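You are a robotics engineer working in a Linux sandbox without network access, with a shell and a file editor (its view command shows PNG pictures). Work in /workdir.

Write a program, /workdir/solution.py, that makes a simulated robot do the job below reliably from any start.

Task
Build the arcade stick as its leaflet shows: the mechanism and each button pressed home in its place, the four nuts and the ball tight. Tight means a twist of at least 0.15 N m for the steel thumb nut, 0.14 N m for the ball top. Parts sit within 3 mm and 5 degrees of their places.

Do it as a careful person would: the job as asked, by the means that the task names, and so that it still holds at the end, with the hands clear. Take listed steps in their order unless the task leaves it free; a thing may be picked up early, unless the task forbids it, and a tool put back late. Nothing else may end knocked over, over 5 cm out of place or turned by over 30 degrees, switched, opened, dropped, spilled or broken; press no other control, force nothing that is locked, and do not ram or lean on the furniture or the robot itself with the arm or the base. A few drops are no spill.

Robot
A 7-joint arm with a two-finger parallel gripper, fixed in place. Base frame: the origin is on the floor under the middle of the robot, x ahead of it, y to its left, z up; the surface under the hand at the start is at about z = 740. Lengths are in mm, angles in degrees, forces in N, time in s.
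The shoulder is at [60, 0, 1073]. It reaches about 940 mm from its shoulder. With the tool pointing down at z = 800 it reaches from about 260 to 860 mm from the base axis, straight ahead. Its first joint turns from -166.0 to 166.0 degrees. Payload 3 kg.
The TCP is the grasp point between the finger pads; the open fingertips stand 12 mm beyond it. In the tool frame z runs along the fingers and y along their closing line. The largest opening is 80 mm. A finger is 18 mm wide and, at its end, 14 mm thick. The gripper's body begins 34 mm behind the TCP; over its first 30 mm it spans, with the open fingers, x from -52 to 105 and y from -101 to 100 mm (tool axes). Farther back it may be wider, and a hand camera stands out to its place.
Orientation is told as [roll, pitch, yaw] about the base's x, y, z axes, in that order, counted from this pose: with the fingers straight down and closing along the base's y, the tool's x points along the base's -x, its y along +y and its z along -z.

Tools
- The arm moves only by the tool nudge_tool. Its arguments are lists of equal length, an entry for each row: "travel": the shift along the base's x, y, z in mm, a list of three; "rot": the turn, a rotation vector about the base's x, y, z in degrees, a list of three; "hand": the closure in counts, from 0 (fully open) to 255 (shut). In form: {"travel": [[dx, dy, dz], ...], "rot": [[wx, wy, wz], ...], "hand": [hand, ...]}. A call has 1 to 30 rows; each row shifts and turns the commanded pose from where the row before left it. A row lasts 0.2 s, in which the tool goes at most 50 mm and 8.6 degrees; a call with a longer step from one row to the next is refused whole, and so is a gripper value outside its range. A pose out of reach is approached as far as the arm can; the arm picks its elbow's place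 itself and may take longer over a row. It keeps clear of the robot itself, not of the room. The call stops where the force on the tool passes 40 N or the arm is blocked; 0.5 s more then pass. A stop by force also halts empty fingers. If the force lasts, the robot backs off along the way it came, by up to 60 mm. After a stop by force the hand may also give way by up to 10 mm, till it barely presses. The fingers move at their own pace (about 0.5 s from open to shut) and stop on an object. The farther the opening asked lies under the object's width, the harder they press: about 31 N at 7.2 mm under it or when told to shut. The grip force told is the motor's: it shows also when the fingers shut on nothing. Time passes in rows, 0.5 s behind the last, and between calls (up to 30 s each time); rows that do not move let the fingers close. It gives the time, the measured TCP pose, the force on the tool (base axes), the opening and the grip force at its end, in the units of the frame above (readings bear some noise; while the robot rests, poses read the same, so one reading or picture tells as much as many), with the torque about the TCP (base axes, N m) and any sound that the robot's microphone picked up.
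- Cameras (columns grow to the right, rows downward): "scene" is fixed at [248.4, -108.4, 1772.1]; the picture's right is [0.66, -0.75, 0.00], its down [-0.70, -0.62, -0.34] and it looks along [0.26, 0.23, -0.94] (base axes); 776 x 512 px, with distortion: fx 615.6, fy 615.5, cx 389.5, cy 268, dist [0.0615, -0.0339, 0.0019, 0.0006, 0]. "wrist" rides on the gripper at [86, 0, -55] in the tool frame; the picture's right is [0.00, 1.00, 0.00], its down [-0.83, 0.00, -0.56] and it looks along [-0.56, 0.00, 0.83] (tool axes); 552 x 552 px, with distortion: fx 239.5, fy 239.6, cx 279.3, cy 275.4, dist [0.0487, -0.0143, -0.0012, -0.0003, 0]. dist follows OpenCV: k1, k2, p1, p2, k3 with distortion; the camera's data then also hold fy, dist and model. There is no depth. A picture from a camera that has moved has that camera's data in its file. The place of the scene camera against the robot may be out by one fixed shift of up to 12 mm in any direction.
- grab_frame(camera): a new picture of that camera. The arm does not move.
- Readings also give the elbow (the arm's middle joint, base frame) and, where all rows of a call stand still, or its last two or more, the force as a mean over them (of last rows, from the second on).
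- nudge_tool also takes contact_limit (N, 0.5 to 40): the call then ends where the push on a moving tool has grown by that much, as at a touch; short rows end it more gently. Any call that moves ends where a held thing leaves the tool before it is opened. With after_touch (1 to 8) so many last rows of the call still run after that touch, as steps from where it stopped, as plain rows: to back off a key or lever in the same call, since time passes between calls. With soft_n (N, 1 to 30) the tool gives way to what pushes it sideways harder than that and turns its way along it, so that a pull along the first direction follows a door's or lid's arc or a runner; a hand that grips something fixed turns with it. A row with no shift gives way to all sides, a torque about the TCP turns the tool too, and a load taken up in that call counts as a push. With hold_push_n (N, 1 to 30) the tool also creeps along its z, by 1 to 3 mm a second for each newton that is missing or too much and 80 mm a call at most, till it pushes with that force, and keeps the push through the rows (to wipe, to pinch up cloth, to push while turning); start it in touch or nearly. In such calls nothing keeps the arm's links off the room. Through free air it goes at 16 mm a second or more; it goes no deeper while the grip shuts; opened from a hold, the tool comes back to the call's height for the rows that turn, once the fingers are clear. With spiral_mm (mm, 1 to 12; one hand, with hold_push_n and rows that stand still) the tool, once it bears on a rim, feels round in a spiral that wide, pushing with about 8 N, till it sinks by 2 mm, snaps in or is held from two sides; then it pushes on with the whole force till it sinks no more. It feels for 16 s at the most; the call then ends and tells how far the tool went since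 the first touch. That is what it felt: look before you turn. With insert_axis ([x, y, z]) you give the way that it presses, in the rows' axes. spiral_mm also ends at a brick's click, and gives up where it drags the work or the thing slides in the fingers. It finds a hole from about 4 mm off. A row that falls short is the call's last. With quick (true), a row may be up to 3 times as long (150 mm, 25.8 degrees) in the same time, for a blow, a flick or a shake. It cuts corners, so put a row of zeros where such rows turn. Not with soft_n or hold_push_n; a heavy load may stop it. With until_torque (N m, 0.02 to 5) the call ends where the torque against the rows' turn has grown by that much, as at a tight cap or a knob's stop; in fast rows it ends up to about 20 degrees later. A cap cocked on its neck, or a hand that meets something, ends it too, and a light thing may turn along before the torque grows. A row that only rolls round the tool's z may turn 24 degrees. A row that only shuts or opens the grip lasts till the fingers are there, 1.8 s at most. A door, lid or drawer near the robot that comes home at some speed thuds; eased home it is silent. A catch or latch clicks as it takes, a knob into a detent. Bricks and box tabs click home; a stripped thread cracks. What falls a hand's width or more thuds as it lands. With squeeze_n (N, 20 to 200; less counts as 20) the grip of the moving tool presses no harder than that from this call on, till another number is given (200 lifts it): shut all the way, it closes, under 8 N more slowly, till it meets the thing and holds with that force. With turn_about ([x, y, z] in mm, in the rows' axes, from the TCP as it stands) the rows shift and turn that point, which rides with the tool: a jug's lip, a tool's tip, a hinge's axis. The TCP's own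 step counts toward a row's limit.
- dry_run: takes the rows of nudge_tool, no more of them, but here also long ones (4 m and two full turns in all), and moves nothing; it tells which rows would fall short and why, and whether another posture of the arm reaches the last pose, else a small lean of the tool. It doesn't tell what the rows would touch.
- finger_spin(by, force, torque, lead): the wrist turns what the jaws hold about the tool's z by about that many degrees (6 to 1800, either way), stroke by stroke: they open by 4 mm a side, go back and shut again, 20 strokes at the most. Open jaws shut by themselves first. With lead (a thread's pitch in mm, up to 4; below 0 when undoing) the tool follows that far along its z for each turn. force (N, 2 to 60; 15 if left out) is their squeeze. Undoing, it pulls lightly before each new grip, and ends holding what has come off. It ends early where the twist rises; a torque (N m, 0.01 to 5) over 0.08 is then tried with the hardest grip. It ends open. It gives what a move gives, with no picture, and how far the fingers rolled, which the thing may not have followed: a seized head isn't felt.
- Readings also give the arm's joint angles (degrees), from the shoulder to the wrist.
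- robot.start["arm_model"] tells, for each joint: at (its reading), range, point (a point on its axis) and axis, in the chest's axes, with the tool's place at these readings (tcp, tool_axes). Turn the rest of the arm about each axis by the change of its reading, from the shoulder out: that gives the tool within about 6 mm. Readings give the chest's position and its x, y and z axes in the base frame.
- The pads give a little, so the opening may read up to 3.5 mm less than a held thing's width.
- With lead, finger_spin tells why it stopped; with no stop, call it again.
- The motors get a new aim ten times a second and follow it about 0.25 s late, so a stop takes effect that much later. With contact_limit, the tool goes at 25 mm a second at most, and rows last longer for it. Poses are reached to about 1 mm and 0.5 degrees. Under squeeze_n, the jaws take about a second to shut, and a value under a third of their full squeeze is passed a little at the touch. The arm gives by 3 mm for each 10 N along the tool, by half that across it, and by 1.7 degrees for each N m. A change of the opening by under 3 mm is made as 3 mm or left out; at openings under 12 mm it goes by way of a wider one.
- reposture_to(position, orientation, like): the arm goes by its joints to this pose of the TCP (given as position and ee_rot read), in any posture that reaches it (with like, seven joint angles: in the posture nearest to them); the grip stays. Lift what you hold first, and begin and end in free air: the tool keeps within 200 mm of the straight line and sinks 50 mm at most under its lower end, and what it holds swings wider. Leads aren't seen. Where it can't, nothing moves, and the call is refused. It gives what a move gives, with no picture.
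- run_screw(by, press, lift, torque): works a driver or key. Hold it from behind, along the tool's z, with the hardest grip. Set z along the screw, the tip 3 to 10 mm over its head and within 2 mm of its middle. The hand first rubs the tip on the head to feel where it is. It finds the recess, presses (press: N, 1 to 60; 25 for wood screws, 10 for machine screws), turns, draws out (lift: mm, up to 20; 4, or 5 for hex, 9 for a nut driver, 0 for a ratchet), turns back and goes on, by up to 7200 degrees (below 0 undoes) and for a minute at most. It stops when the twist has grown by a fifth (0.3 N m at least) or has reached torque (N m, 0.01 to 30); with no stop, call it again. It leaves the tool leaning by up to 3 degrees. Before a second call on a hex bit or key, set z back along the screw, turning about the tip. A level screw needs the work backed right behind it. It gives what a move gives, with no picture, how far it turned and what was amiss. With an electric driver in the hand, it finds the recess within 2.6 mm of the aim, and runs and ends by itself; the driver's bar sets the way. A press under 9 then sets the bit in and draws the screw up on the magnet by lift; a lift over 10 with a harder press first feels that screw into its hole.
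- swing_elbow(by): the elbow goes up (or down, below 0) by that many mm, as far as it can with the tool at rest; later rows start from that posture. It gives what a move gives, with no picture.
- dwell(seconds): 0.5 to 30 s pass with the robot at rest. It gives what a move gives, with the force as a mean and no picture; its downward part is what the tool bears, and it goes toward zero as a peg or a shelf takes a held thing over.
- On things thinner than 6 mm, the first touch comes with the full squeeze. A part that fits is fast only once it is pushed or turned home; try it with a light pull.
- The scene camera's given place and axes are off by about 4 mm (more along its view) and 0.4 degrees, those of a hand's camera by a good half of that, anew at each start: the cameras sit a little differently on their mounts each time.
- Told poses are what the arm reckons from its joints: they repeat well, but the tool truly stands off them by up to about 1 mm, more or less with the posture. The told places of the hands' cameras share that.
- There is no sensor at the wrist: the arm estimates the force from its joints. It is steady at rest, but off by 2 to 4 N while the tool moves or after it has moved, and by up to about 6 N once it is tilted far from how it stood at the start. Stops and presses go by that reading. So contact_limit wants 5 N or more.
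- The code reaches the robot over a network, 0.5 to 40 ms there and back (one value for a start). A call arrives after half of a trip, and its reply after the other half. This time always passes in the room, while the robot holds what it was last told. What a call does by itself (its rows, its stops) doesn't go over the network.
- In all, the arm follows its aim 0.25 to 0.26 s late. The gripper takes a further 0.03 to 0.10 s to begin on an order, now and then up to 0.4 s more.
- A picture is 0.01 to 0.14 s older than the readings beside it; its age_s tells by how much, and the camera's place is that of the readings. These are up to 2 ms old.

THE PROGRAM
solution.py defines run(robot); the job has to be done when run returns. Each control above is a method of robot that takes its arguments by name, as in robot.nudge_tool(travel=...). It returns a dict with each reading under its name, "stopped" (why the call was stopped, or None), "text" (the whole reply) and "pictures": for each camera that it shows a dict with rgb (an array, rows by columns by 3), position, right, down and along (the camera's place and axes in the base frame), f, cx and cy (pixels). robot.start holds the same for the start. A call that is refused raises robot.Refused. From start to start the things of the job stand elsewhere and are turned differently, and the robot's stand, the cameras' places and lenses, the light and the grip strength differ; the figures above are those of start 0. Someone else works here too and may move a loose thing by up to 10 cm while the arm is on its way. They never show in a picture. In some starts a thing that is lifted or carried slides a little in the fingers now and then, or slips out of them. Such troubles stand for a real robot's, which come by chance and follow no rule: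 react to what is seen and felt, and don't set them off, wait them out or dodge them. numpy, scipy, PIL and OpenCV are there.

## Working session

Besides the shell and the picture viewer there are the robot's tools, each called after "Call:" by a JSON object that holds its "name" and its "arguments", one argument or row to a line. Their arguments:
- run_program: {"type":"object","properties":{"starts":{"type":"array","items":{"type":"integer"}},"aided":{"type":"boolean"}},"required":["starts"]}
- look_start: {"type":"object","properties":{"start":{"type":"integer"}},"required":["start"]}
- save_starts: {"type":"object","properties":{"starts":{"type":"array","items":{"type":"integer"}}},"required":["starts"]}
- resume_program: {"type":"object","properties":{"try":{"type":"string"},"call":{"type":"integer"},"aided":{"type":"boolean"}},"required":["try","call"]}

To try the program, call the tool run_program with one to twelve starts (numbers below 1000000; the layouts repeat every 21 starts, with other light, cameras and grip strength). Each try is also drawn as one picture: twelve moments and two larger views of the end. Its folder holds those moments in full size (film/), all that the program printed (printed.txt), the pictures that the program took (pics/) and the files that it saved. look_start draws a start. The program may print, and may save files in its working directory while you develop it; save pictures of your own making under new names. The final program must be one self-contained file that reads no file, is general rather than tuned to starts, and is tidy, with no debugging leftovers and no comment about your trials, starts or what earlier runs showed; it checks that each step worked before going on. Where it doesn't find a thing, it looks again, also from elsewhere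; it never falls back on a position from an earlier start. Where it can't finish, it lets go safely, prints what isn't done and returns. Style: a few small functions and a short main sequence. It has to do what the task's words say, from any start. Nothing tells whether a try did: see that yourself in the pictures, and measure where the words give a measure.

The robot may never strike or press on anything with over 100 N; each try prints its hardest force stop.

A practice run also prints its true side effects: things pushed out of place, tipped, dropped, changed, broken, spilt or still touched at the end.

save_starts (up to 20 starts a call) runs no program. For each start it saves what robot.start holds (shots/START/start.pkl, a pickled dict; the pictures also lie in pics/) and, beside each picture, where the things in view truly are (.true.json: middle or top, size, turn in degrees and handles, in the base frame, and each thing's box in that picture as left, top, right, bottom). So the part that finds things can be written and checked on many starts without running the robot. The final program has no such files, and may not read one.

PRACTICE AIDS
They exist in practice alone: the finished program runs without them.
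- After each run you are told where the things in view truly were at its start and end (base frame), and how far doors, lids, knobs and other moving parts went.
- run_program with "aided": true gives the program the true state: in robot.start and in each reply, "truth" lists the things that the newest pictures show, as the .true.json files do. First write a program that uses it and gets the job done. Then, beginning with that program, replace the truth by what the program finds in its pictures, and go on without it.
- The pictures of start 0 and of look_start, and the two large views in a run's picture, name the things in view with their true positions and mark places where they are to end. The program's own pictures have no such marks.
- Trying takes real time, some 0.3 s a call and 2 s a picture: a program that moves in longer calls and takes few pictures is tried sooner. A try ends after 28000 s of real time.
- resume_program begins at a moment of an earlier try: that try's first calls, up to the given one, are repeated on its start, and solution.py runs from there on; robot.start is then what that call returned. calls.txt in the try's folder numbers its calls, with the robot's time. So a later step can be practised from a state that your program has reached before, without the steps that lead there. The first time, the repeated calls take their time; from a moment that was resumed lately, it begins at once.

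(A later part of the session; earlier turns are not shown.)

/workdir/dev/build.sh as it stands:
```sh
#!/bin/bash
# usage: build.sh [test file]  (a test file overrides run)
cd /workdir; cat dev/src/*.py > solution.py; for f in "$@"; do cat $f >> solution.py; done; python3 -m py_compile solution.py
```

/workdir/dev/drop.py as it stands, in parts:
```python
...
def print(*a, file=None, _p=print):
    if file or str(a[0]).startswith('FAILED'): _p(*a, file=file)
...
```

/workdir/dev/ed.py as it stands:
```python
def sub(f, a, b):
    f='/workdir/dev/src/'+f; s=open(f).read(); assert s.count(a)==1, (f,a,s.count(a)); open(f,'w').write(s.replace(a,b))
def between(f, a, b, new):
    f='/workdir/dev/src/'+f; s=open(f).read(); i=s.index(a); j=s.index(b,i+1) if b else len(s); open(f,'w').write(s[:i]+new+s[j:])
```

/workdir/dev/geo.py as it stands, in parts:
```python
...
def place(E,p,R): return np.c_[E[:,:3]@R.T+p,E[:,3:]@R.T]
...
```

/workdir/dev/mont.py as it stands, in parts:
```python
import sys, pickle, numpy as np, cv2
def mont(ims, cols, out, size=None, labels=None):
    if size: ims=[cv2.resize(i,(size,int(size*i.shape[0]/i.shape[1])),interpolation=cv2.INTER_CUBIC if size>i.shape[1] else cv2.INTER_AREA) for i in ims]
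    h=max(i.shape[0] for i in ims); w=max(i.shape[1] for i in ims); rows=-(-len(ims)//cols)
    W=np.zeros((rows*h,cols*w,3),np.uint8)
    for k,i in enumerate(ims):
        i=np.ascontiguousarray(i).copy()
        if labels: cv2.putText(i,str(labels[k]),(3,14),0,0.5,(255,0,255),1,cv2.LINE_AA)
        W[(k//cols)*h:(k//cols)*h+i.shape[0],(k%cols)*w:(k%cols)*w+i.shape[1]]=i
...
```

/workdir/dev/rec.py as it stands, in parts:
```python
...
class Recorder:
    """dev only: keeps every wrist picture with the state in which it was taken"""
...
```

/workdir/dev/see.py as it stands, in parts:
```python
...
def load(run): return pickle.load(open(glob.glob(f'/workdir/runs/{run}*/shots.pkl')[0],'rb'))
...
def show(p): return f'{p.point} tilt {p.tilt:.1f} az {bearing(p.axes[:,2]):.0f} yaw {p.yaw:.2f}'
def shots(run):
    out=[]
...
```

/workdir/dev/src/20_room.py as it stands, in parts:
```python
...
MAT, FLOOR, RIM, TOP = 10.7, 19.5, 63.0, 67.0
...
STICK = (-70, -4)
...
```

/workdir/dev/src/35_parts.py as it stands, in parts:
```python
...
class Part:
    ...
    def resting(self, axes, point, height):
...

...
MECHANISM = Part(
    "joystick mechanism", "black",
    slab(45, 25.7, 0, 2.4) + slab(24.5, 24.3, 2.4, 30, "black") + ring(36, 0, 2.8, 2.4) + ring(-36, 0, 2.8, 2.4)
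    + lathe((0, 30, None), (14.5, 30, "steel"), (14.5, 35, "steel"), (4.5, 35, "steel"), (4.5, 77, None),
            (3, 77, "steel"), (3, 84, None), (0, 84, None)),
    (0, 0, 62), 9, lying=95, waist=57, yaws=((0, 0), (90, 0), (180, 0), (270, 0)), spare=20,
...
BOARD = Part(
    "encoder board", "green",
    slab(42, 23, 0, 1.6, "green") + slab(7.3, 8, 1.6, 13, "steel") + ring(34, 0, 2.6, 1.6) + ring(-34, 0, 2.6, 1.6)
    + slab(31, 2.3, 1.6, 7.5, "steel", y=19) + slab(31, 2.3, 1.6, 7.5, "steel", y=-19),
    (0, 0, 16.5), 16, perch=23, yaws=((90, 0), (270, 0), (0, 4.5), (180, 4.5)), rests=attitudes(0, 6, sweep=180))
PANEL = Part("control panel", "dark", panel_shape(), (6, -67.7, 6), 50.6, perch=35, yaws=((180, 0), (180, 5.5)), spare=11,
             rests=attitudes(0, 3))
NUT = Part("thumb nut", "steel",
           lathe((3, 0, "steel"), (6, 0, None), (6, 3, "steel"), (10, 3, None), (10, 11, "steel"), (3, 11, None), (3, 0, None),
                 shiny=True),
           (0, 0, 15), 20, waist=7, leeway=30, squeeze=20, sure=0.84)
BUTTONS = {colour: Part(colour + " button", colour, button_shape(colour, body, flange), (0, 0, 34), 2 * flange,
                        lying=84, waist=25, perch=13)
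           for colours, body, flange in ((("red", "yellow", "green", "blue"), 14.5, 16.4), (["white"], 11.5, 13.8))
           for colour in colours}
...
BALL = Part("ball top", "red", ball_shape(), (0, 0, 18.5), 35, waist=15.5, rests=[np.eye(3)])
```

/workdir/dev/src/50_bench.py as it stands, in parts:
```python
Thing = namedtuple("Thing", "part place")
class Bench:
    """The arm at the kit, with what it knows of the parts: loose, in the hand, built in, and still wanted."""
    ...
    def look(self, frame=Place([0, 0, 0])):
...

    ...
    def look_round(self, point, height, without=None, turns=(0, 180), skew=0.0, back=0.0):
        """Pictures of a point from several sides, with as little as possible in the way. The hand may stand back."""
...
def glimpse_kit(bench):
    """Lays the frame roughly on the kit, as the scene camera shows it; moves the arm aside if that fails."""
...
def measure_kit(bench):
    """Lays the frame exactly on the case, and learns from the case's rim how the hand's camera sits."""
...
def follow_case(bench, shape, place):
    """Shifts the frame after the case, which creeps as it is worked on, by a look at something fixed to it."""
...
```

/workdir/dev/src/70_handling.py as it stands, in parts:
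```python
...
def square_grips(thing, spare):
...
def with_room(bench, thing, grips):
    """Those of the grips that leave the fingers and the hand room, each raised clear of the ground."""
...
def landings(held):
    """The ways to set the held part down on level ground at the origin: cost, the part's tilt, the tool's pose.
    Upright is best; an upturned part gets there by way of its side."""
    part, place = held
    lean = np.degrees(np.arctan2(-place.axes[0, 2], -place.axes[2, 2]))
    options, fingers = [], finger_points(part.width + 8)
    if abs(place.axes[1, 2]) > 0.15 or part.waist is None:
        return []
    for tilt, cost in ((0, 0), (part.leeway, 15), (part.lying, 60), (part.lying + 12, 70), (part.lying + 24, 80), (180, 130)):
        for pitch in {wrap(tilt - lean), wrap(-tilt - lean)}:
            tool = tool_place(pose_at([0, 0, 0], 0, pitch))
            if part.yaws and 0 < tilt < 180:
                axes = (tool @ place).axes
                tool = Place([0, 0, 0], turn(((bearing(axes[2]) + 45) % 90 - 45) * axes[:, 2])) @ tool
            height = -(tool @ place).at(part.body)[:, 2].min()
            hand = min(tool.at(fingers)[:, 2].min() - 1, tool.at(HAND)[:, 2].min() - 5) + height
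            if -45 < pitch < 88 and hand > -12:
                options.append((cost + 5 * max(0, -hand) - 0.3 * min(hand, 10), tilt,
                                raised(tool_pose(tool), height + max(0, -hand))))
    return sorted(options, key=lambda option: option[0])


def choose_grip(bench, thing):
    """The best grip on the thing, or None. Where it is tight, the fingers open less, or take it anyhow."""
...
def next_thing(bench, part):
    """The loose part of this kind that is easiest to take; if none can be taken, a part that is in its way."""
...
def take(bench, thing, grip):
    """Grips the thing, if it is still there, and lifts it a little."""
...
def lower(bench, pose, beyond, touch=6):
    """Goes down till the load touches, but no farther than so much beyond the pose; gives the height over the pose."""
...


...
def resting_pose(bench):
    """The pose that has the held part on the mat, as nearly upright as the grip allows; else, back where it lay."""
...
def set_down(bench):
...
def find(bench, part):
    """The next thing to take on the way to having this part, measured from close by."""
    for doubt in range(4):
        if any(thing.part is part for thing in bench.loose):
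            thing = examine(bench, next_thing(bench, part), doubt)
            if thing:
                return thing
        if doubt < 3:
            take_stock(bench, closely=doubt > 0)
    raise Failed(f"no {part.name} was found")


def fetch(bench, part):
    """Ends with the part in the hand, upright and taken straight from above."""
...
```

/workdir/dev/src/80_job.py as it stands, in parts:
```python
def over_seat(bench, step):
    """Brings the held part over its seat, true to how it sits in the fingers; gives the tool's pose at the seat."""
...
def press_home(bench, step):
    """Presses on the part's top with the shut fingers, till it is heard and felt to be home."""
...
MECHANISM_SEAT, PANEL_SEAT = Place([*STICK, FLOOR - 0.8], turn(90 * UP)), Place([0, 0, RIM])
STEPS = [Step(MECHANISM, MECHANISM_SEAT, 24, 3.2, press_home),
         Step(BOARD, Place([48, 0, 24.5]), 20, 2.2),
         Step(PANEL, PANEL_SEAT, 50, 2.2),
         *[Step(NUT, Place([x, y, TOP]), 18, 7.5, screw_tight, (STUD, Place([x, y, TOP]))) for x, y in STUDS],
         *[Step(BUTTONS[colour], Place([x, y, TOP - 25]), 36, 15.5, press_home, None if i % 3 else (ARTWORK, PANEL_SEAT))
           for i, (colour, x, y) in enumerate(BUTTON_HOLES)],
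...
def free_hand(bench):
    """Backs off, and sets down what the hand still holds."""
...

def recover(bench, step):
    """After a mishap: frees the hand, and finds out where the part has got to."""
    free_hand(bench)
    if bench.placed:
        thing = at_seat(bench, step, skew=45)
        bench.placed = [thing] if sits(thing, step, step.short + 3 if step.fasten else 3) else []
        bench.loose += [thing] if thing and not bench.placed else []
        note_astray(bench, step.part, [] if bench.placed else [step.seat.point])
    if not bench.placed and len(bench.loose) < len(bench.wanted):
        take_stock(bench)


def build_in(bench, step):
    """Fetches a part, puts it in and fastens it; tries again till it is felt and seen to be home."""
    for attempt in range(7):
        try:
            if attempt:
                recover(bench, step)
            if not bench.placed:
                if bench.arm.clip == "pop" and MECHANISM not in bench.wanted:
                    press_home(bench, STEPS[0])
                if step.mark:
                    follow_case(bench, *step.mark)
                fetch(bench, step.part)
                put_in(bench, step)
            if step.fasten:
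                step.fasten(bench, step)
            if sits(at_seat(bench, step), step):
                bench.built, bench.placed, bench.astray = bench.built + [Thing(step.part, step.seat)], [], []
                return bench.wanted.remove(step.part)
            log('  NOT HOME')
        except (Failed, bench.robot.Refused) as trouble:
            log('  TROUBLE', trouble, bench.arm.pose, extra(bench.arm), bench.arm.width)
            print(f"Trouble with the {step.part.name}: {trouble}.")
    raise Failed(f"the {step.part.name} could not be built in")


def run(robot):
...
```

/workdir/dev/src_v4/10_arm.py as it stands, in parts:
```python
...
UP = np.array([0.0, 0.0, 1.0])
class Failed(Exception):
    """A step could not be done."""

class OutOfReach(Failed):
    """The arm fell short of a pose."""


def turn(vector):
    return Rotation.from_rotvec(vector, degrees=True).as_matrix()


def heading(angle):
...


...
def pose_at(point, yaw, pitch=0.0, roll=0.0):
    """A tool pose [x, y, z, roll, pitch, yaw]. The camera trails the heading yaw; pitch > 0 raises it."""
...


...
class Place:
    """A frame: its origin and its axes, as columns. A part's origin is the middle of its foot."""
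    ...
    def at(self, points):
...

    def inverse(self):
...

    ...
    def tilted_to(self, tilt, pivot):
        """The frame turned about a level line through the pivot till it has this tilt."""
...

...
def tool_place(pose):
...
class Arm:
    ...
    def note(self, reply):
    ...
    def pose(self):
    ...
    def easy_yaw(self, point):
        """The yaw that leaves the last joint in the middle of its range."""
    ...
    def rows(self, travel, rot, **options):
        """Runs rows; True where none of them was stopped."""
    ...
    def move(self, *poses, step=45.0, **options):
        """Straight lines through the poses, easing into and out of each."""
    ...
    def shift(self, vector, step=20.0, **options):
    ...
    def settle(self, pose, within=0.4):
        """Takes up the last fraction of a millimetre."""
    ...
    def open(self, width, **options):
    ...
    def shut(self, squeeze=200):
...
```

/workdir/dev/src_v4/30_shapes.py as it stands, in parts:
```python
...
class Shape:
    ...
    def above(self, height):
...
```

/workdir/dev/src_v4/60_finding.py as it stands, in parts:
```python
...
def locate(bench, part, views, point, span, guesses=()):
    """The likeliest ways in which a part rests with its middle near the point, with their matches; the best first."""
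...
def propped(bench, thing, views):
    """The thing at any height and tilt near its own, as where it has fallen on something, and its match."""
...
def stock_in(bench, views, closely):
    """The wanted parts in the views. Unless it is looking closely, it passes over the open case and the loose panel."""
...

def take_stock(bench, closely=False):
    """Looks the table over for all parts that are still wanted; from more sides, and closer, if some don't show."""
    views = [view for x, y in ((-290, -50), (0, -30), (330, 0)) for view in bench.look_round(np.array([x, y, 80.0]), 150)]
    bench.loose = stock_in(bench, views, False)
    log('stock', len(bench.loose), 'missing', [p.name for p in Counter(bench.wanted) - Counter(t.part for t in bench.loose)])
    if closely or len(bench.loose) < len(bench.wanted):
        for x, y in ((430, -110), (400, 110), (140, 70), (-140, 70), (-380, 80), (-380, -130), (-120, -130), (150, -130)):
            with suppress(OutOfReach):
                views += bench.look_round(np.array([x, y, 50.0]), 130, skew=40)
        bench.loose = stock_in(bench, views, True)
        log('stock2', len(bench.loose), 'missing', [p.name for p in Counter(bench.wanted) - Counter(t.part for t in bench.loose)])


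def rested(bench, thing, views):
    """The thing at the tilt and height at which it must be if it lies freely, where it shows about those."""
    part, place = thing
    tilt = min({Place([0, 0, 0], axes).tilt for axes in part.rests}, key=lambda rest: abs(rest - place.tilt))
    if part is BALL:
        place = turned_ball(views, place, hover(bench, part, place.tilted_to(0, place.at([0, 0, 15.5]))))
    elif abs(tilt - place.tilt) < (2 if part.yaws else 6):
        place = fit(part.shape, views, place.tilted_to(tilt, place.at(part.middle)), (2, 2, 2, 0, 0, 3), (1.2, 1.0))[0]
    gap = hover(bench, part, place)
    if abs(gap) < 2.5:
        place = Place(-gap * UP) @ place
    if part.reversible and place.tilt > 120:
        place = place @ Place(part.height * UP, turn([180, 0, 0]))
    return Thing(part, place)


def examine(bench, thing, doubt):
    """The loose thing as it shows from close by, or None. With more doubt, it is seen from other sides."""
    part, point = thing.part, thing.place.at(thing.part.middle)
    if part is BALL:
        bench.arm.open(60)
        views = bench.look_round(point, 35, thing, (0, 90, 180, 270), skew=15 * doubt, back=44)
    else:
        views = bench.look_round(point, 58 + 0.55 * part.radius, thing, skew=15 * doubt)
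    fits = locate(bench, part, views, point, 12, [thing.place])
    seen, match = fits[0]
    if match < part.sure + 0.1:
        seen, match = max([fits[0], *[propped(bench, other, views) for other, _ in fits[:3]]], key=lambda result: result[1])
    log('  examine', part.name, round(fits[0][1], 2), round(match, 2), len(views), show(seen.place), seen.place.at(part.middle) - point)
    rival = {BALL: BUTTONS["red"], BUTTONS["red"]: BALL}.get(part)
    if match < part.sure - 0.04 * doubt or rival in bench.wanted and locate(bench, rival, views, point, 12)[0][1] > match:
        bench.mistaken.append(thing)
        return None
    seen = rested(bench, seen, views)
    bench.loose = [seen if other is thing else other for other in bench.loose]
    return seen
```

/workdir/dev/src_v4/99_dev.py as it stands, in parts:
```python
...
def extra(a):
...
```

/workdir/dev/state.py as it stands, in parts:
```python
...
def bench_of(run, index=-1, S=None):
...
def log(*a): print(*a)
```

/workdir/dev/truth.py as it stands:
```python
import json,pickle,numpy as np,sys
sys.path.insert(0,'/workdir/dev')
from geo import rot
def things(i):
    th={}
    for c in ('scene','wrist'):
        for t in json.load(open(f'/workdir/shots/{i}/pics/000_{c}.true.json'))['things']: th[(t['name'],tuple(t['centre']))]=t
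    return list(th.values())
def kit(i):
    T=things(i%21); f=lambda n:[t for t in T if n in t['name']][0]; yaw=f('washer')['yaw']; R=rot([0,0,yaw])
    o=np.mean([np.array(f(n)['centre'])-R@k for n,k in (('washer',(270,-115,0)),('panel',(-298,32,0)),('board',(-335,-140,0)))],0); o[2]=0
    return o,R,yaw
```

```bash
cd /workdir; cp -r dev/src dev/src_v5; cat > /tmp/edit5.py <<'EOF'
exec(open('/workdir/dev/ed.py').read())
sub('10_arm.py','''class OutOfReach(Failed):
    """The arm fell short of a pose."""
''','''class OutOfReach(Failed):
    """The arm fell short of a pose."""


class Missing(Failed):
    """A part did not show, from wherever it was looked for."""
''')
between('60_finding.py','def take_stock(','def rested(','''def take_stock(bench, doubt=0):
    """Looks the table over for all parts that are still wanted; from more sides, and closer, in doubt or if some don't show."""
    views = [view for x, y in ((-290, -50), (0, -30), (330, 0)) for view in bench.look_round(np.array([x, y, 80.0]), 150)]
    bench.loose = stock_in(bench, views, False)
    log('stock', len(bench.loose), 'missing', [p.name for p in Counter(bench.wanted) - Counter(t.part for t in bench.loose)])
    if doubt or len(bench.loose) < len(bench.wanted):
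        for x, y in ((430, -110), (400, 110), (140, 70), (-140, 70), (-380, 80), (-380, -130), (-120, -130), (150, -130)):
            with suppress(OutOfReach):
                views += bench.look_round(np.array([x, y, 50.0]), 130, skew=40 - 55 * doubt)
        bench.loose = stock_in(bench, views, True)
        log('stock2', len(bench.loose), 'missing', [p.name for p in Counter(bench.wanted) - Counter(t.part for t in bench.loose)])


''')
between('60_finding.py','def examine(',None,'''def examine(bench, thing, doubt):
    """The loose thing as it shows from close by, or None. With more doubt, it is seen from other sides."""
    part, point = thing.part, thing.place.at(thing.part.middle)
    views = bench.look_round(point, 58 + 0.55 * part.radius, thing, skew=15 * doubt)
    fits = locate(bench, part, views, point, 12, [thing.place])
    seen, match = fits[0]
    if match < part.sure + 0.1:
        seen, match = max([fits[0], *[propped(bench, other, views) for other, _ in fits[:3]]], key=lambda result: result[1])
    log('  examine', part.name, round(fits[0][1], 2), round(match, 2), len(views), show(seen.place), seen.place.at(part.middle) - point)
    rival = {BALL: BUTTONS["red"], BUTTONS["red"]: BALL}.get(part)
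    if match < part.sure - 0.04 * doubt or rival in bench.wanted and locate(bench, rival, views, point, 12)[0][1] > match:
        bench.mistaken.append(thing)
        return None
    if part is BALL:    # its hole shows only from low down
        point = seen.place.at(part.middle)
        bench.arm.open(60)
        views = bench.look_round(point, 35, thing, (0, 90, 180, 270), skew=15 * doubt, back=44)
        seen = locate(bench, part, views, point, 12, [seen.place])[0][0]
    seen = rested(bench, seen, views)
    bench.loose = [seen if other is thing else other for other in bench.loose]
    return seen
''')
sub('70_handling.py','''            take_stock(bench, closely=doubt > 0)
    raise Failed(f"no {part.name} was found")''','''            take_stock(bench, doubt)
    raise Missing(f"no {part.name} was found")''')
sub('80_job.py','''def recover(bench, step):
    """After a mishap: frees the hand, and finds out where the part has got to."""''','''def recover(bench, step, attempt):
    """After a mishap: frees the hand, and finds out where the part has got to."""''')
sub('80_job.py','''    if not bench.placed and len(bench.loose) < len(bench.wanted):''','''    if not bench.placed and (attempt % 2 == 0 or len(bench.loose) < len(bench.wanted)):''')
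sub('80_job.py','recover(bench, step)\n            if not','recover(bench, step, attempt)\n            if not')
sub('80_job.py','''            print(f"Trouble with the {step.part.name}: {trouble}.")
''','''            print(f"Trouble with the {step.part.name}: {trouble}.")
            if isinstance(trouble, Missing):
                break
''')
sub('35_parts.py','waist=7, leeway=30','waist=3.5, leeway=30')
EOF
python3 /tmp/edit5.py; cat dev/data.py | head -30; cat > /tmp/flip.py <<'EOF'
exec(open('/workdir/dev/see.py').read()); exec(open('/workdir/dev/data.py').read()); exec(open('/workdir/dev/state.py').read())
for run in ('044_start2','044_start3','044_start12'):
    S=shots(run); i=[k for k,s in enumerate(S) if s['tag']=='0'][0]
    b=bench_of(run,i,S); 
    b.loose=[t for t in b.loose if t.part not in (MECHANISM,BOARD,PANEL)]
    nut=[t for t in b.loose if t.part is NUT][0]
    th=Thing(NUT, Place(np.r_[nut.place.point[:2],MAT])@Place(11*UP,turn([180,0,0])))
    b.loose=[th if t is nut else t for t in b.loose]
    print(run)
    for n in range(4):
        g=choose_grip(b,th); print(' ',show(th.place), g and (g.pose, round(g.cost), g.straight))
        if not g or g.straight: break
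        b.held=Thing(NUT,tool_place(g.pose).inverse()@th.place); b.loose=[t for t in b.loose if t is not th]; b.taken_at=g.pose
        print('   nut in tool',show(b.held.place),'landings',[(round(c),t,p) for c,t,p in landings(b.held)])
        p=resting_pose(b); pl=tool_place(p)@b.held.place; print('   set', p, show(pl), 'low', pl.at(NUT.body)[:,2].min())
        tilt=0 if pl.tilt<35 else 180 if pl.tilt>140 else 90
        th=Thing(NUT,NUT.resting(pl.tilted_to(tilt,pl.point).axes,pl.at(NUT.middle),MAT)); b.loose.append(th); b.held=None
EOF
python3 /tmp/flip.py
```

```text
"""takes(run): for each grip: part, place, the shots that belong to it (exec after see.py)"""
P={s.part.name:s.part for s in STEPS}
def takes(run):
    S=shots(run); out=[]
    for i,s in enumerate(S):
        if s['held'] and not S[i-1]['held']:
            part=P[s['held'][0]]; c=[Place(p,a) for n,p,a in S[i-1]['loose'] if n==part.name]
            place=min(c,key=lambda p:np.linalg.norm(p.point-s['pose'][:3])); n=4 if part is BALL else 2
            j=i+1
            while j<len(S) and S[j]['held']: j+=1
            out.append(dict(run=run,part=part,place=place,exam=S[i-1-n:i-1],poised=S[i-1],taken=s,held=S[i+1:j],after=S[j:j+2]))
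    return out
def runs(n): return [d.split('/')[-1]+'/..' [:0] for d in sorted(glob.glob(f'/workdir/runs/{n}_start*'))]
def true_of(s,point):
    f=frame_of(s); T=[(np.linalg.norm(f.inverse().at(t['centre'])-point),t) for t in s['truth'] or []]
    d,t=min(T,key=lambda x:x[0]) if T else (99,None)
    return (f.inverse().at(t['centre']),t['tilt']) if d<15 else None
def crop(s,p,h=22,size=300):
    v=vw(s); c=v.project(np.array(p,float)); r=h*v.focus[0]/abs((np.array(p)-v.camera.point)@v.camera.axes[:,2]); z=size/(2*r)
    return cv2.warpAffine(s['rgb'],np.array([[z,0,z*(r-c[0])],[0,z,z*(r-c[1])]]),(size,size),flags=cv2.INTER_CUBIC)
def closest(run,name,n=4,cond=lambda t:True):
    out=[]
    for i,s in enumerate(shots(run)):
        if s['tag']=='kit': continue
        for t in s['truth'] or []:
            if name in t['name'] and cond(t):
                p=frame_of(s).inverse().at(t['centre']); v=vw(s)
                if v.free[v.cells(v.project(p))] or s['held']: out.append((np.linalg.norm(v.camera.point-p),i,s,p,t))
    return sorted(out,key=lambda x:x[0])[:n]
044_start2
  [ -61.77 -128.69   21.7 ] tilt 180.0 az -90 yaw 0.00 (array([ -61.77, -128.69,   26.72,    0.  ,  -16.  ,  105.  ]), 83, np.False_)
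   nut in tool [1.38 0.   4.82] tilt 16.0 az -0 yaw -75.56 landings [(80, 114.0, array([ 0.  ,  0.  , 15.61,  0.  , 50.  ,  0.  ])), (130, 180, array([  0.  ,   0.  ,  16.02,   0.  , -16.  ,   0.  ]))]
   set [ 210.85 -175.28   26.31    0.     50.    210.  ] [ 214.82 -172.99   24.27] tilt 114.0 az 30 yaw 113.78 low 10.715594683456752
  [ 214.33 -173.27   20.64] tilt 90.0 az 30 yaw 120.00 (array([ 217.36, -171.52,   29.88,    8.  ,   -8.  , -150.  ]), 43, np.False_)
   nut in tool [-2.19 -1.29  9.55] tilt 98.0 az 0 yaw -93.38 landings [(41, 30, array([ 0.  ,  0.  , 15.48,  0.  , 52.  ,  0.  ])), (58, 90.0, array([ 0.  ,  0.  , 19.15,  0.  , -8.  ,  0.  ])), (69, 102.0, array([  0.  ,   0.  ,  20.29,   0.  , -20.  ,   0.  ])), (79, 114.0, array([  0.  ,   0.  ,  20.55,   0.  , -32.  ,   0.  ]))]
   set [ 212.46 -175.84   26.18    0.     52.    210.  ] [ 217.16 -171.64   18.57] tilt 30.0 az 30 yaw 140.18 low 15.582347638516747
  [ 220.  -170.    10.7] tilt 0.0 az -149 yaw 143.00 (array([ 220. , -170. ,   25.7,   -0. ,    0. ,  135. ]), -106, True)
044_start3
  [  83.04 -109.67   21.7 ] tilt 180.0 az -90 yaw 0.00 (array([  83.04, -109.67,   26.72,    0.  ,  -16.  ,   90.  ]), 80, np.False_)
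   nut in tool [1.38 0.   4.82] tilt 16.0 az -0 yaw -90.00 landings [(81, 114.0, array([ 0.  ,  0.  , 15.61,  0.  , 50.  ,  0.  ])), (130, 180, array([  0.  ,   0.  ,  16.02,   0.  , -16.  ,   0.  ]))]
   set [-170.21 -172.73   26.31    0.     50.    195.  ] [-165.78 -171.55   24.27] tilt 114.0 az 15 yaw 105.00 low 10.887197781949483
  [-166.33 -171.7    20.67] tilt 90.0 az 15 yaw 105.00 (array([-162.95, -170.79,   29.88,    8.  ,   -8.  , -165.  ]), 43, np.False_)
   nut in tool [-2.2  -1.28  9.52] tilt 98.0 az 0 yaw -91.12 landings [(41, 30, array([ 0.  ,  0.  , 15.48,  0.  , 52.  ,  0.  ])), (59, 90.0, array([ 0. ,  0. , 19.1,  0. , -8. ,  0. ])), (69, 102.0, array([  0.,   0.,  20.,   0., -20.,   0.])), (79, 114.0, array([  0.  ,   0.  ,  20.27,   0.  , -32.  ,   0.  ]))]
   set [-168.77 -173.68   26.18    0.     52.    195.  ] [-163.16 -170.85   18.59] tilt 30.0 az 15 yaw 111.94 low 15.633796510757698
  [-160.  -170.    10.7] tilt 0.0 az -151 yaw 113.00 (array([-160. , -170. ,   25.7,    0. ,    0. , -165. ]), -106, True)
044_start12
  [  28.36 -145.43   21.7 ] tilt 180.0 az -90 yaw 0.00 (array([  28.36, -145.43,   26.31,    0.  ,  -12.  ,   90.  ]), 80, np.False_)
   nut in tool [0.96 0.   4.51] tilt 12.0 az 0 yaw -90.00 landings [(80, 114.0, array([ 0.  ,  0.  , 15.33,  0.  , 54.  ,  0.  ])), (130, 180, array([  0.  ,   0.  ,  15.61,   0.  , -12.  ,   0.  ]))]
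   set [ 231.17 -175.1    26.03    0.     54.    210.  ] [ 234.82 -172.99   24.16] tilt 114.0 az 30 yaw 120.00 low 10.77942364642945
  [ 234.33 -173.27   20.67] tilt 90.0 az 30 yaw 120.00 (array([ 237.36, -171.52,   29.88,    8.  ,   -8.  , -150.  ]), 43, np.False_)
   nut in tool [-2.2  -1.28  9.52] tilt 98.0 az 0 yaw -91.12 landings [(41, 30, array([ 0.  ,  0.  , 15.48,  0.  , 52.  ,  0.  ])), (59, 90.0, array([ 0. ,  0. , 19.1,  0. , -8. ,  0. ])), (69, 102.0, array([  0.,   0.,  20.,   0., -20.,   0.])), (79, 114.0, array([  0.  ,   0.  ,  20.27,   0.  , -32.  ,   0.  ]))]
   set [ 212.48 -175.82   26.18    0.     52.    210.  ] [ 217.16 -171.64   18.59] tilt 30.0 az 30 yaw 126.94 low 15.633796510757694
  [ 220.  -170.    10.7] tilt 0.0 az 126 yaw 128.00 (array([ 220. , -170. ,   25.7,    0. ,    0. ,  120. ]), -106, True)
```

```bash
cd /workdir; cat > /tmp/flip2.py <<'EOF'
exec(open('/workdir/dev/see.py').read()); exec(open('/workdir/dev/data.py').read()); exec(open('/workdir/dev/state.py').read())
run='044_start2'
S=shots(run); i=[k for k,s in enumerate(S) if s['tag']=='0'][0]
b=bench_of(run,i,S); b.loose=[]
th=Thing(NUT, Place([200,-170,MAT])@Place(11*UP,turn([180,0,0])))
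for g in with_room(b,th,square_grips(th,12)):
    if round(g.pose[5])==90:
        held=Thing(NUT,tool_place(g.pose).inverse()@th.place)
        print(g.pose, round(g.cost,1), [(round(c),t,round(p[4]),round(p[2]+(tool_place(p*[1,1,0,1,1,1])@held.place).at(NUT.body)[:,2].min(),1)) for c,t,p in landings(held)])
th=Thing(NUT, NUT.resting(turn([0,90,0]),np.array([200,-170,0]),MAT))
print()
for g in with_room(b,th,square_grips(th,12)):
    if abs(g.pose[3])<1:
        held=Thing(NUT,tool_place(g.pose).inverse()@th.place)
        print(g.pose, round(g.cost,1), [(round(c),t,round(p[4]),round(p[2]+(tool_place(p*[1,1,0,1,1,1])@held.place).at(NUT.body)[:,2].min(),1)) for c,t,p in landings(held)][:2])
EOF
python3 /tmp/flip2.py
```

```text
[ 200.   -170.     27.65   -0.    -32.     90.  ] -1.3 [(81, 114.0, 34, np.float64(0.2)), (85, 102.0, 46, np.float64(2.8)), (113, 90.0, 58, np.float64(10.0)), (130, 180, -32, np.float64(0.0))]
[ 200.   -170.     27.65    0.    -32.     90.  ] -1.3 [(81, 114.0, 34, np.float64(0.2)), (85, 102.0, 46, np.float64(2.8)), (113, 90.0, 58, np.float64(10.0)), (130, 180, -32, np.float64(0.0))]
[ 200.   -170.     27.52    0.    -28.     90.  ] -1.3 [(81, 114.0, 38, np.float64(0.2)), (84, 102.0, 50, np.float64(2.6)), (130, 180, -28, np.float64(0.0))]
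[ 200.   -170.     27.52    0.    -28.     90.  ] -1.3 [(81, 114.0, 38, np.float64(0.2)), (84, 102.0, 50, np.float64(2.6)), (130, 180, -28, np.float64(0.0))]
[ 200.   -170.     27.32    0.    -24.     90.  ] -1.4 [(81, 114.0, 42, np.float64(0.3)), (82, 102.0, 54, np.float64(2.3)), (130, 180, -24, np.float64(0.0)), (130, 180, -24, np.float64(0.0))]
[ 200.   -170.     27.32    0.    -24.     90.  ] -1.4 [(81, 114.0, 42, np.float64(0.3)), (82, 102.0, 54, np.float64(2.3)), (130, 180, -24, np.float64(0.0)), (130, 180, -24, np.float64(0.0))]
[ 200.   -170.     27.05    0.    -20.     90.  ] -1.6 [(81, 114.0, 46, np.float64(0.3)), (107, 102.0, 58, np.float64(7.0)), (130, 180, -20, np.float64(0.0)), (130, 180, -20, np.float64(-0.0))]
[ 200.   -170.     27.05    0.    -20.     90.  ] -1.6 [(81, 114.0, 46, np.float64(0.3)), (107, 102.0, 58, np.float64(7.0)), (130, 180, -20, np.float64(0.0)), (130, 180, -20, np.float64(-0.0))]
[ 200.   -170.     26.72    0.    -16.     90.  ] -1.7 [(81, 114.0, 50, np.float64(0.2)), (130, 180, -16, np.float64(0.0))]
[ 200.   -170.     26.72    0.    -16.     90.  ] -1.7 [(81, 114.0, 50, np.float64(0.2)), (130, 180, -16, np.float64(0.0))]
[ 200.   -170.     26.31    0.    -12.     90.  ] -1.9 [(80, 114.0, 54, np.float64(0.1)), (130, 180, -12, np.float64(0.0))]
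[ 200.   -170.     26.31    0.    -12.     90.  ] -1.9 [(80, 114.0, 54, np.float64(0.1)), (130, 180, -12, np.float64(0.0))]
[ 200.   -170.     25.84    0.     -8.     90.  ] -2.2 [(106, 114.0, 58, np.float64(4.9)), (130, 180, -8, np.float64(0.0))]
[ 200.   -170.     25.84    0.     -8.     90.  ] -2.2 [(106, 114.0, 58, np.float64(4.9)), (130, 180, -8, np.float64(0.0))]
[ 200.  -170.    25.3    0.    -4.    90. ] -2.5 [(130, 180, -4, np.float64(0.0)), (130, 180, -4, np.float64(0.0)), (134, 114.0, 62, np.float64(10.2))]
[ 200.  -170.    25.3    0.    -4.    90. ] -2.5 [(130, 180, -4, np.float64(0.0)), (130, 180, -4, np.float64(0.0)), (134, 114.0, 62, np.float64(10.2))]
[ 200.  -170.    24.7    0.     0.    90. ] -2.8 [(130, 180, 0, np.float64(0.0))]
[ 200.  -170.    24.7    0.     0.    90. ] -2.8 [(130, 180, 0, np.float64(0.0))]
[ 200.  -170.    25.3    0.     4.    90. ] -2.5 [(130, 180, 4, np.float64(0.0))]
[ 200.  -170.    25.3    0.     4.    90. ] -2.5 [(130, 180, 4, np.float64(0.0))]
[ 200.   -170.     25.84    0.      8.     90.  ] -2.2 [(130, 180, 8, np.float64(0.0))]
[ 200.   -170.     25.84    0.      8.     90.  ] -2.2 [(130, 180, 8, np.float64(0.0))]
[ 200.   -170.     26.31    0.     12.     90.  ] -1.9 [(130, 180, 12, np.float64(0.0))]
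[ 200.   -170.     26.31    0.     12.     90.  ] -1.9 [(130, 180, 12, np.float64(0.0))]
[ 200.   -170.     26.72    0.     16.     90.  ] -1.7 [(130, 180, 16, np.float64(-0.0))]
[ 200.   -170.     26.72    0.     16.     90.  ] -1.7 [(130, 180, 16, np.float64(-0.0))]
[ 200.   -170.     27.05    0.     20.     90.  ] -1.6 [(130, 180, 20, np.float64(0.0)), (130, 180, 20, np.float64(0.0))]
[ 200.   -170.     27.05    0.     20.     90.  ] -1.6 [(130, 180, 20, np.float64(0.0)), (130, 180, 20, np.float64(0.0))]
[ 200.   -170.     27.32    0.     24.     90.  ] -1.4 [(130, 180, 24, np.float64(0.0))]
[ 200.   -170.     27.32    0.     24.     90.  ] -1.4 [(130, 180, 24, np.float64(0.0))]
[ 200.   -170.     27.52    0.     28.     90.  ] -1.3 [(130, 180, 28, np.float64(0.0)), (139, 114.0, -38, np.float64(11.0))]
[ 200.   -170.     27.52    0.     28.     90.  ] -1.3 [(130, 180, 28, np.float64(0.0)), (139, 114.0, -38, np.float64(11.0))]
[ 200.   -170.     27.65    0.     32.     90.  ] -1.3 [(98, 114.0, -34, np.float64(3.5)), (130, 180, 32, np.float64(0.0))]
[ 200.   -170.     27.65    0.     32.     90.  ] -1.3 [(98, 114.0, -34, np.float64(3.5)), (130, 180, 32, np.float64(0.0))]
[ 200.  -170.    27.7    0.    36.    90. ] -1.3 [(80, 114.0, -30, np.float64(0.1)), (130, 180, 36, np.float64(0.0))]
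[ 200.  -170.    27.7    0.    36.    90. ] -1.3 [(80, 114.0, -30, np.float64(0.1)), (130, 180, 36, np.float64(0.0))]
[ 200.   -170.     27.68    0.     40.     90.  ] -1.3 [(80, 114.0, -26, np.float64(0.0)), (130, 180, 40, np.float64(0.0)), (130, 180, 40, np.float64(0.0))]
[ 200.   -170.     27.68    0.     40.     90.  ] -1.3 [(80, 114.0, -26, np.float64(0.0)), (130, 180, 40, np.float64(0.0)), (130, 180, 40, np.float64(0.0))]
[ 200.   -170.     27.58    0.     44.     90.  ] -1.2 [(80, 114.0, -22, np.float64(0.0)), (103, 102.0, -34, np.float64(6.2)), (130, 180, 44, np.float64(0.0))]
[ 200.   -170.     27.58    0.     44.     90.  ] -1.2 [(80, 114.0, -22, np.float64(0.0)), (103, 102.0, -34, np.float64(6.2)), (130, 180, 44, np.float64(0.0))]
[ 200.   -170.     27.42    0.     48.     90.  ] 1.7 [(80, 114.0, -18, np.float64(0.0)), (85, 102.0, -30, np.float64(2.9)), (130, 180, 48, np.float64(0.0)), (130, 180, 48, np.float64(-0.0))]
[ 200.   -170.     27.42    0.     48.     90.  ] 1.7 [(80, 114.0, -18, np.float64(0.0)), (85, 102.0, -30, np.float64(2.9)), (130, 180, 48, np.float64(0.0)), (130, 180, 48, np.float64(-0.0))]

[ 196.95 -170.     27.65    0.    -32.      0.  ] 1.6 [(60, 90.0, -32, np.float64(0.0)), (69, 102.0, -20, np.float64(0.0))]
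[ 196.95 -170.     27.52    0.    -28.      0.  ] -2.3 [(60, 90.0, -28, np.float64(0.0)), (69, 102.0, -16, np.float64(0.0))]
[ 196.95 -170.     27.32    0.    -24.      0.  ] -2.6 [(60, 90.0, -24, np.float64(0.0)), (69, 102.0, -12, np.float64(-0.0))]
[ 196.95 -170.     27.05    0.    -20.      0.  ] -2.8 [(60, 90.0, -20, np.float64(0.0)), (69, 102.0, -8, np.float64(0.0))]
[ 196.95 -170.     26.72    0.    -16.      0.  ] -2.9 [(60, 90.0, -16, np.float64(-0.0)), (69, 102.0, -4, np.float64(0.0))]
[ 196.95 -170.     26.31    0.    -12.      0.  ] -3.1 [(60, 90.0, -12, np.float64(0.0)), (69, 102.0, 0, np.float64(0.0))]
[ 196.95 -170.     25.84    0.     -8.      0.  ] -3.4 [(60, 90.0, -8, np.float64(0.0)), (69, 102.0, 4, np.float64(0.0))]
[ 196.95 -170.     25.3     0.     -4.      0.  ] -3.6 [(60, 90.0, -4, np.float64(0.0)), (69, 102.0, 8, np.float64(0.0))]
[ 196.95 -170.     24.7     0.      0.      0.  ] -3.9 [(60, 90.0, 0, np.float64(0.0)), (70, 102.0, 12, np.float64(0.0))]
[ 196.95 -170.     25.3     0.      4.      0.  ] -3.6 [(60, 90.0, 4, np.float64(0.0)), (70, 102.0, 16, np.float64(0.0))]
[ 196.95 -170.     25.84    0.      8.      0.  ] -3.4 [(60, 90.0, 8, np.float64(0.0)), (70, 102.0, 20, np.float64(0.0))]
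[ 196.95 -170.     26.31    0.     12.      0.  ] -3.1 [(60, 90.0, 12, np.float64(0.0)), (70, 102.0, 24, np.float64(0.0))]
[ 196.95 -170.     26.72    0.     16.      0.  ] -2.9 [(60, 90.0, 16, np.float64(0.0)), (70, 102.0, 28, np.float64(0.0))]
[ 196.95 -170.     27.05    0.     20.      0.  ] -2.8 [(60, 90.0, 20, np.float64(0.0)), (70, 102.0, 32, np.float64(0.0))]
[ 196.95 -170.     27.32    0.     24.      0.  ] -2.6 [(60, 90.0, 24, np.float64(0.0)), (69, 102.0, 36, np.float64(0.0))]
[ 196.95 -170.     27.52    0.     28.      0.  ] -2.5 [(50, 30, -32, np.float64(6.5)), (60, 90.0, 28, np.float64(0.0))]
[ 196.95 -170.     27.65    0.     32.      0.  ] -2.5 [(49, 30, -28, np.float64(6.3)), (60, 90.0, 32, np.float64(0.0))]
[ 196.95 -170.     27.7     0.     36.      0.  ] -0.4 [(47, 30, -24, np.float64(6.1)), (60, 90.0, 36, np.float64(0.0))]
[ 196.95 -170.     27.68    0.     40.      0.  ] 1.7 [(46, 30, -20, np.float64(5.8)), (60, 90.0, 40, np.float64(0.0))]
[ 196.95 -170.     27.58    0.     44.      0.  ] 2.6 [(44, 30, -16, np.float64(5.6)), (60, 90.0, 44, np.float64(0.0))]
[ 196.95 -170.     27.65    0.    -32.    180.  ] 1.6 [(49, 30, 28, np.float64(6.3)), (60, 90.0, -32, np.float64(0.0))]
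[ 196.95 -170.     27.52    0.    -28.    180.  ] -2.3 [(50, 30, 32, np.float64(6.5)), (60, 90.0, -28, np.float64(0.0))]
[ 196.95 -170.     27.32    0.    -24.    180.  ] -2.6 [(50, 30, 36, np.float64(6.7)), (60, 90.0, -24, np.float64(0.0))]
[ 196.95 -170.     27.05    0.    -20.    180.  ] -2.8 [(51, 30, 40, np.float64(6.8)), (60, 90.0, -20, np.float64(0.0))]
[ 196.95 -170.     26.72    0.    -16.    180.  ] -2.9 [(51, 30, 44, np.float64(6.9)), (60, 90.0, -16, np.float64(0.0))]
[ 196.95 -170.     26.31    0.    -12.    180.  ] -3.1 [(52, 30, 48, np.float64(6.9)), (60, 90.0, -12, np.float64(0.0))]
[ 196.95 -170.     25.84    0.     -8.    180.  ] -3.4 [(52, 30, 52, np.float64(6.9)), (60, 90.0, -8, np.float64(0.0))]
[ 196.95 -170.     25.3     0.     -4.    180.  ] -3.6 [(60, 90.0, -4, np.float64(0.0)), (63, 30, 56, np.float64(9.0))]
[ 196.95 -170.     24.7     0.      0.    180.  ] -3.9 [(60, 90.0, 0, np.float64(0.0)), (70, 102.0, -12, np.float64(0.0))]
[ 196.95 -170.     25.3     0.      4.    180.  ] -3.6 [(60, 90.0, 4, np.float64(0.0)), (69, 102.0, -8, np.float64(0.0))]
[ 196.95 -170.     25.84    0.      8.    180.  ] -3.4 [(60, 90.0, 8, np.float64(0.0)), (69, 102.0, -4, np.float64(0.0))]
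[ 196.95 -170.     26.31    0.     12.    180.  ] -3.1 [(60, 90.0, 12, np.float64(0.0)), (69, 102.0, 0, np.float64(0.0))]
[ 196.95 -170.     26.72    0.     16.    180.  ] -2.9 [(60, 90.0, 16, np.float64(-0.0)), (69, 102.0, 4, np.float64(0.0))]
[ 196.95 -170.     27.05    0.     20.    180.  ] -2.8 [(60, 90.0, 20, np.float64(0.0)), (69, 102.0, 8, np.float64(0.0))]
[ 196.95 -170.     27.32    0.     24.    180.  ] -2.6 [(60, 90.0, 24, np.float64(0.0)), (69, 102.0, 12, np.float64(0.0))]
[ 196.95 -170.     27.52    0.     28.    180.  ] -2.5 [(60, 90.0, 28, np.float64(0.0)), (69, 102.0, 16, np.float64(0.0))]
[ 196.95 -170.     27.65    0.     32.    180.  ] -2.5 [(60, 90.0, 32, np.float64(0.0)), (69, 102.0, 20, np.float64(0.0))]
[ 196.95 -170.     27.7     0.     36.    180.  ] -0.8 [(60, 90.0, 36, np.float64(-0.0)), (69, 102.0, 24, np.float64(0.0))]
[ 196.95 -170.     27.68    0.     40.    180.  ] 1.7 [(60, 90.0, 40, np.float64(0.0)), (69, 102.0, 28, np.float64(0.0))]
```

```bash
cd /workdir; cat > /tmp/flip3.py <<'EOF'
exec(open('/workdir/dev/see.py').read()); exec(open('/workdir/dev/data.py').read()); exec(open('/workdir/dev/state.py').read())
run='044_start2'
S=shots(run); i=[k for k,s in enumerate(S) if s['tag']=='0'][0]
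b=bench_of(run,i,S)
for part in (NUT,BUTTONS['red'],BUTTONS['white'],BALL):
    th=Thing(part, part.resting(turn([180,0,0]),np.array([200,-170,0]),MAT)); b.loose=[th]
    g=choose_grip(b,th); held=Thing(part,tool_place(g.pose).inverse()@th.place)
    print(part.name,g.pose, round(g.cost,1), [(round(c),t,round(p[4]),round(p[2]+(tool_place(p*[1,1,0,1,1,1])@held.place).at(part.body)[:,2].min(),1)) for c,t,p in landings(held)])
EOF
python3 /tmp/flip3.py; python3 - <<'EOF'
exec(open('/workdir/dev/ed.py').read())
sub('70_handling.py','(part.lying + 24, 80)','(part.lying + 24, 88)')
EOF
python3 /tmp/flip3.py
```

```text
thumb nut [ 200.   -170.     26.31    0.    -12.    135.  ] 78.5 [(80, 114.0, 54, np.float64(0.0)), (130, 180, -12, np.float64(0.0))]
red button [ 200.   -170.     27.65    0.    -32.    135.  ] 69.6 [(70, 96, 52, np.float64(0.0)), (79, 108, 40, np.float64(0.0)), (130, 180, -32, np.float64(0.0))]
white button [ 200.   -170.     27.65    0.    -32.    150.  ] 74.0 [(75, 96, 52, np.float64(0.9)), (80, 108, 40, np.float64(0.0)), (130, 180, -32, np.float64(0.0))]
ball top [ 200.   -170.     28.09    0.    -24.    135.  ] 65.0 [(69, 102.0, 54, np.float64(0.0)), (80, 114.0, 42, np.float64(-0.0)), (129, 180, -24, np.float64(0.0)), (129, 180, -24, np.float64(0.0))]
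thumb nut [ 200.   -170.     27.32    0.    -24.    150.  ] 80.7 [(81, 102.0, 54, np.float64(2.1)), (88, 114.0, 42, np.float64(0.1)), (130, 180, -24, np.float64(0.0))]
red button [ 200.   -170.     27.65    0.    -32.    135.  ] 69.6 [(70, 96, 52, np.float64(0.0)), (87, 108, 40, np.float64(0.0)), (130, 180, -32, np.float64(0.0))]
white button [ 200.   -170.     27.65    0.    -32.    150.  ] 74.0 [(75, 96, 52, np.float64(0.9)), (88, 108, 40, np.float64(0.0)), (130, 180, -32, np.float64(0.0))]
ball top [ 200.   -170.     28.09    0.    -24.    135.  ] 65.0 [(69, 102.0, 54, np.float64(0.0)), (88, 114.0, 42, np.float64(-0.0)), (129, 180, -24, np.float64(0.0)), (129, 180, -24, np.float64(0.0))]
```

```bash
cd /workdir; cat > dev/ballx.py <<'EOF'


import time
class Ear(Recorder):
    sounds = ''
    def __getattr__(self, name):
        call = Recorder.__getattr__(self, name)
        def run(**k):
            r = call(**k); self.sounds += ''.join(w[0].upper() for w in re.findall(r'snap|pop', ''.join(re.findall(r'heard:.*', r.get('text', ''))))); return r
        return run
def upturn(bench):
    thing = next_thing(bench, NUT)
    for _ in range(3):
        real = examine(bench, thing, 0)
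        if not real or real.place.tilt > 150: break
        lie = Thing(NUT, real.place @ Place(11 * UP, turn([180, 0, 0]))); bench.loose = [lie if t is real else t for t in bench.loose]
        grip = choose_grip(bench, lie); log('  lie take', show(lie.place), grip and grip.pose)
        if not grip: break
        take(bench, lie, grip); set_down(bench)
        thing = bench.loose[-1] = Thing(NUT, bench.loose[-1].place @ Place(11 * UP, turn([180, 0, 0])))
    mine = min((t for t in bench.loose if t.part is NUT), key=lambda t: np.linalg.norm(t.place.point - thing.place.point))
    other = Part('thumb nut', 'steel', NUT.shape, NUT.grip, 20)
    bench.loose = [Thing(other, t.place) if t.part is NUT and t is not mine else t for t in bench.loose]
def run(robot):
    import traceback
    robot = Ear(robot); b = robot.bench = Bench(robot); a = b.arm; t0 = time.time()
    seed = int(abs(sum(robot.start['position'])) * 10); rng = np.random.default_rng(seed); step = STEPS[17]
    flip = seed % 2
    def mark(c): robot.sounds += c
    def out(*x): s, robot.sounds = robot.sounds, ''; log('X', *x, '[' + s + ']', a.clip, round(time.time() - t0))
    def mech():
        b.look(); return [(t['name'][:4], t['centre'][2], t['tilt']) for t in robot.truth if t['name'][:4] in ('joys', 'ball')]
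    def still(n=2): a.rows(np.zeros((n, 3)), np.zeros((n, 3)))
    def centre(z, yaw=None): 
        p = pose_at([*b.spot, z], a.pose[5] if yaw is None else yaw); a.move(p); a.settle(p, 0.3)
    def remedies(z):
        log('X  state', mech())
        for name in ['wiggle', 'press', 'presswiggle', 'lift', 'press', 'wiggle'][::1 if rng.random() < 0.6 else -1]:
            centre(z); a.shut(200); mark('g')
            if 'press' in name: a.shift(-8 * UP, step=2.0); mark('d')
            if 'wiggle' in name: a.shift([3, 0, 0], step=1.0); mark('w')
            if 'lift' in name: a.shift(4 * UP, step=1.0); mark('u')
            still(); a.open(47, squeeze_n=200); still(); centre(z)
            out(' remedy', name, mech())
            if a.clip == 'snap': return
    def undo(n, z):
        for stroke in range(n):
            a.open(47); a.move(pose_at([*b.spot, z + 0.72 * stroke], a.easy_yaw(a.pose) - 130)); a.shut(); a.rows([0.06 * UP] * 12, [22 * UP] * 12)
        b.held, b.placed = Thing(BALL, tool_place(pose_at(BALL.grip, 0)).inverse()), []
        ok = a.shift(16 * UP, step=2.0, contact_limit=6); out('undo', ok)
        if not ok: undo(2, z + 2)
    try:
        glimpse_kit(b); measure_kit(b); take_stock(b); build_in(b, STEPS[0]); out('ready', 'flip', flip)
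        t1 = time.time()
        while time.time() - t1 < (660 if flip else 1100):
            try:
                if a.clip == 'pop':
                    if b.held: set_down(b)
                    press_home(b, STEPS[0]); out('pressed')
                if not b.held:
                    follow_case(b, MECHANISM.shape.above(30), MECHANISM_SEAT); fetch(b, BALL)
                pose = over_seat(b, step); L = rng.choice(['cur', 'soft', 'deep', 'short']); robot.sounds = ''
                if L in ('soft', 'short'): a.shut(20)
                h = lower(b, pose, {'cur': -3, 'soft': -3, 'deep': 0.5, 'short': -4.7}[L], 30); F = a.reply['contact_force']; mark('l')
                b.spot = a.pose[:2] if h < 5.2 else pose[:2]
                if h > 5.3:
                    out('lower', L, round(h, 1), F, 'HIGH'); a.shift(12 * UP, step=2.0); out('up')
                    if a.clip != 'pop': set_down(b)
                    continue
                b.held = None; a.open(47, squeeze_n=200); still(); out('lower', L, round(h, 1), F)
                b.spot = np.array(STICK, float)
                if a.clip == 'pop': remedies(118)
                turns = 1
                if a.clip == 'snap':
                    V = rng.choice(['fs15', 'fs4', 'own120', 'own240', 'hold240', 'own240flat']); turns = 4; centre(118)
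                    if V[:2] == 'fs':
                        a.note(robot.finger_spin(by=720, force=int(V[2:]), torque=0.15 if V == 'fs15' else 0.07, lead=1.0)); e = extra(a); mark('f'); a.open(47, squeeze_n=200); still(); out('spin', V, e)
                    else:
                        ang = int(re.findall(r'\d+', V)[0])
                        for k in range(720 // ang):
                            z = 119 - k * ang / 360; centre(z, a.easy_yaw(a.pose) + 120); a.shut(20); mark('g')
                            if V[:3] == 'own' and 'flat' not in V: a.shift(-3 * UP, step=3.0)
                            n = ang // 15
                            a.rows([-ang / 360 / n * UP] * n, [-15 * UP] * n, **(dict(hold_push_n=10, soft_n=2) if V[:4] == 'hold' else {})); mark('r')
                            a.open(47, squeeze_n=200); mark('o')
                            if a.clip == 'pop': break
                        still(); out('spin', V, a.pose, mech())
                    if a.clip == 'pop': remedies(117)
                for k in range(6):
                    if a.clip == 'pop': break
                    e, d, pre, back = rng.choice([0.8, 1.5, 2.5]), rng.integers(4) * 90, rng.choice([-1.5, 0, 3, 6]), rng.integers(2)
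                    centre(117); a.shut(20); mark('g'); a.shift(-pre * UP, step=3.0); mark('d'); F0 = np.array(a.reply['contact_force']); a.shift(e * heading(d), step=1.0); still(); mark('s')
                    F = (np.array(a.reply['contact_force']) - F0) @ a.frame
                    if back: a.shift(-e * heading(d), step=1.0); mark('b')
                    a.open(47, squeeze_n=200); still(); out('nudge', e, d, pre, back, F)
                    if a.clip == 'pop': remedies(117)
                undo(turns + 1, 117)
            except Failed as e:
                log('X TROUBLE', e); free_hand(b); b.placed = []
                if not any(t.part is BALL for t in b.loose): break
        if b.held: set_down(b)
        if flip:
            robot.tag = 'flip'; log('step flip', round(time.time() - t0)); upturn(b); log('upturned', round(time.time() - t0), [(t['centre'], t['tilt']) for t in robot.truth if 'nut' in t['name']])
            fetch(b, NUT); b.look(); log('fetched', round(time.time() - t0), [(t['centre'], t['tilt']) for t in robot.truth if 'nut' in t['name']]); set_down(b)
    except Exception as e:
        log('FAILED', traceback.format_exc()); print('FAILED', e)
def find(bench, part):
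    for doubt in range(2):
        if any(thing.part is part for thing in bench.loose):
            thing = examine(bench, next_thing(bench, part), doubt)
            if thing: return thing
        if not doubt: take_stock(bench, 0)
    raise Missing('no ' + part.name)
EOF
dev/build.sh dev/rec.py dev/ballx.py; python3 - <<'EOF'
import pickle
for i in (0,1,2,7,8,9,10,12,13,14,15,17,18):
    s=pickle.load(open(f'/workdir/shots/{i}/start.pkl','rb')); print(i,int(abs(sum(s['position']))*10)%2, end='; ')
EOF
```

```text
0 0; 1 0; 2 1; 7 0; 8 0; 9 1; 10 1; 12 1; 13 0; 14 1; 15 1; 17 0; 18 1; 
```

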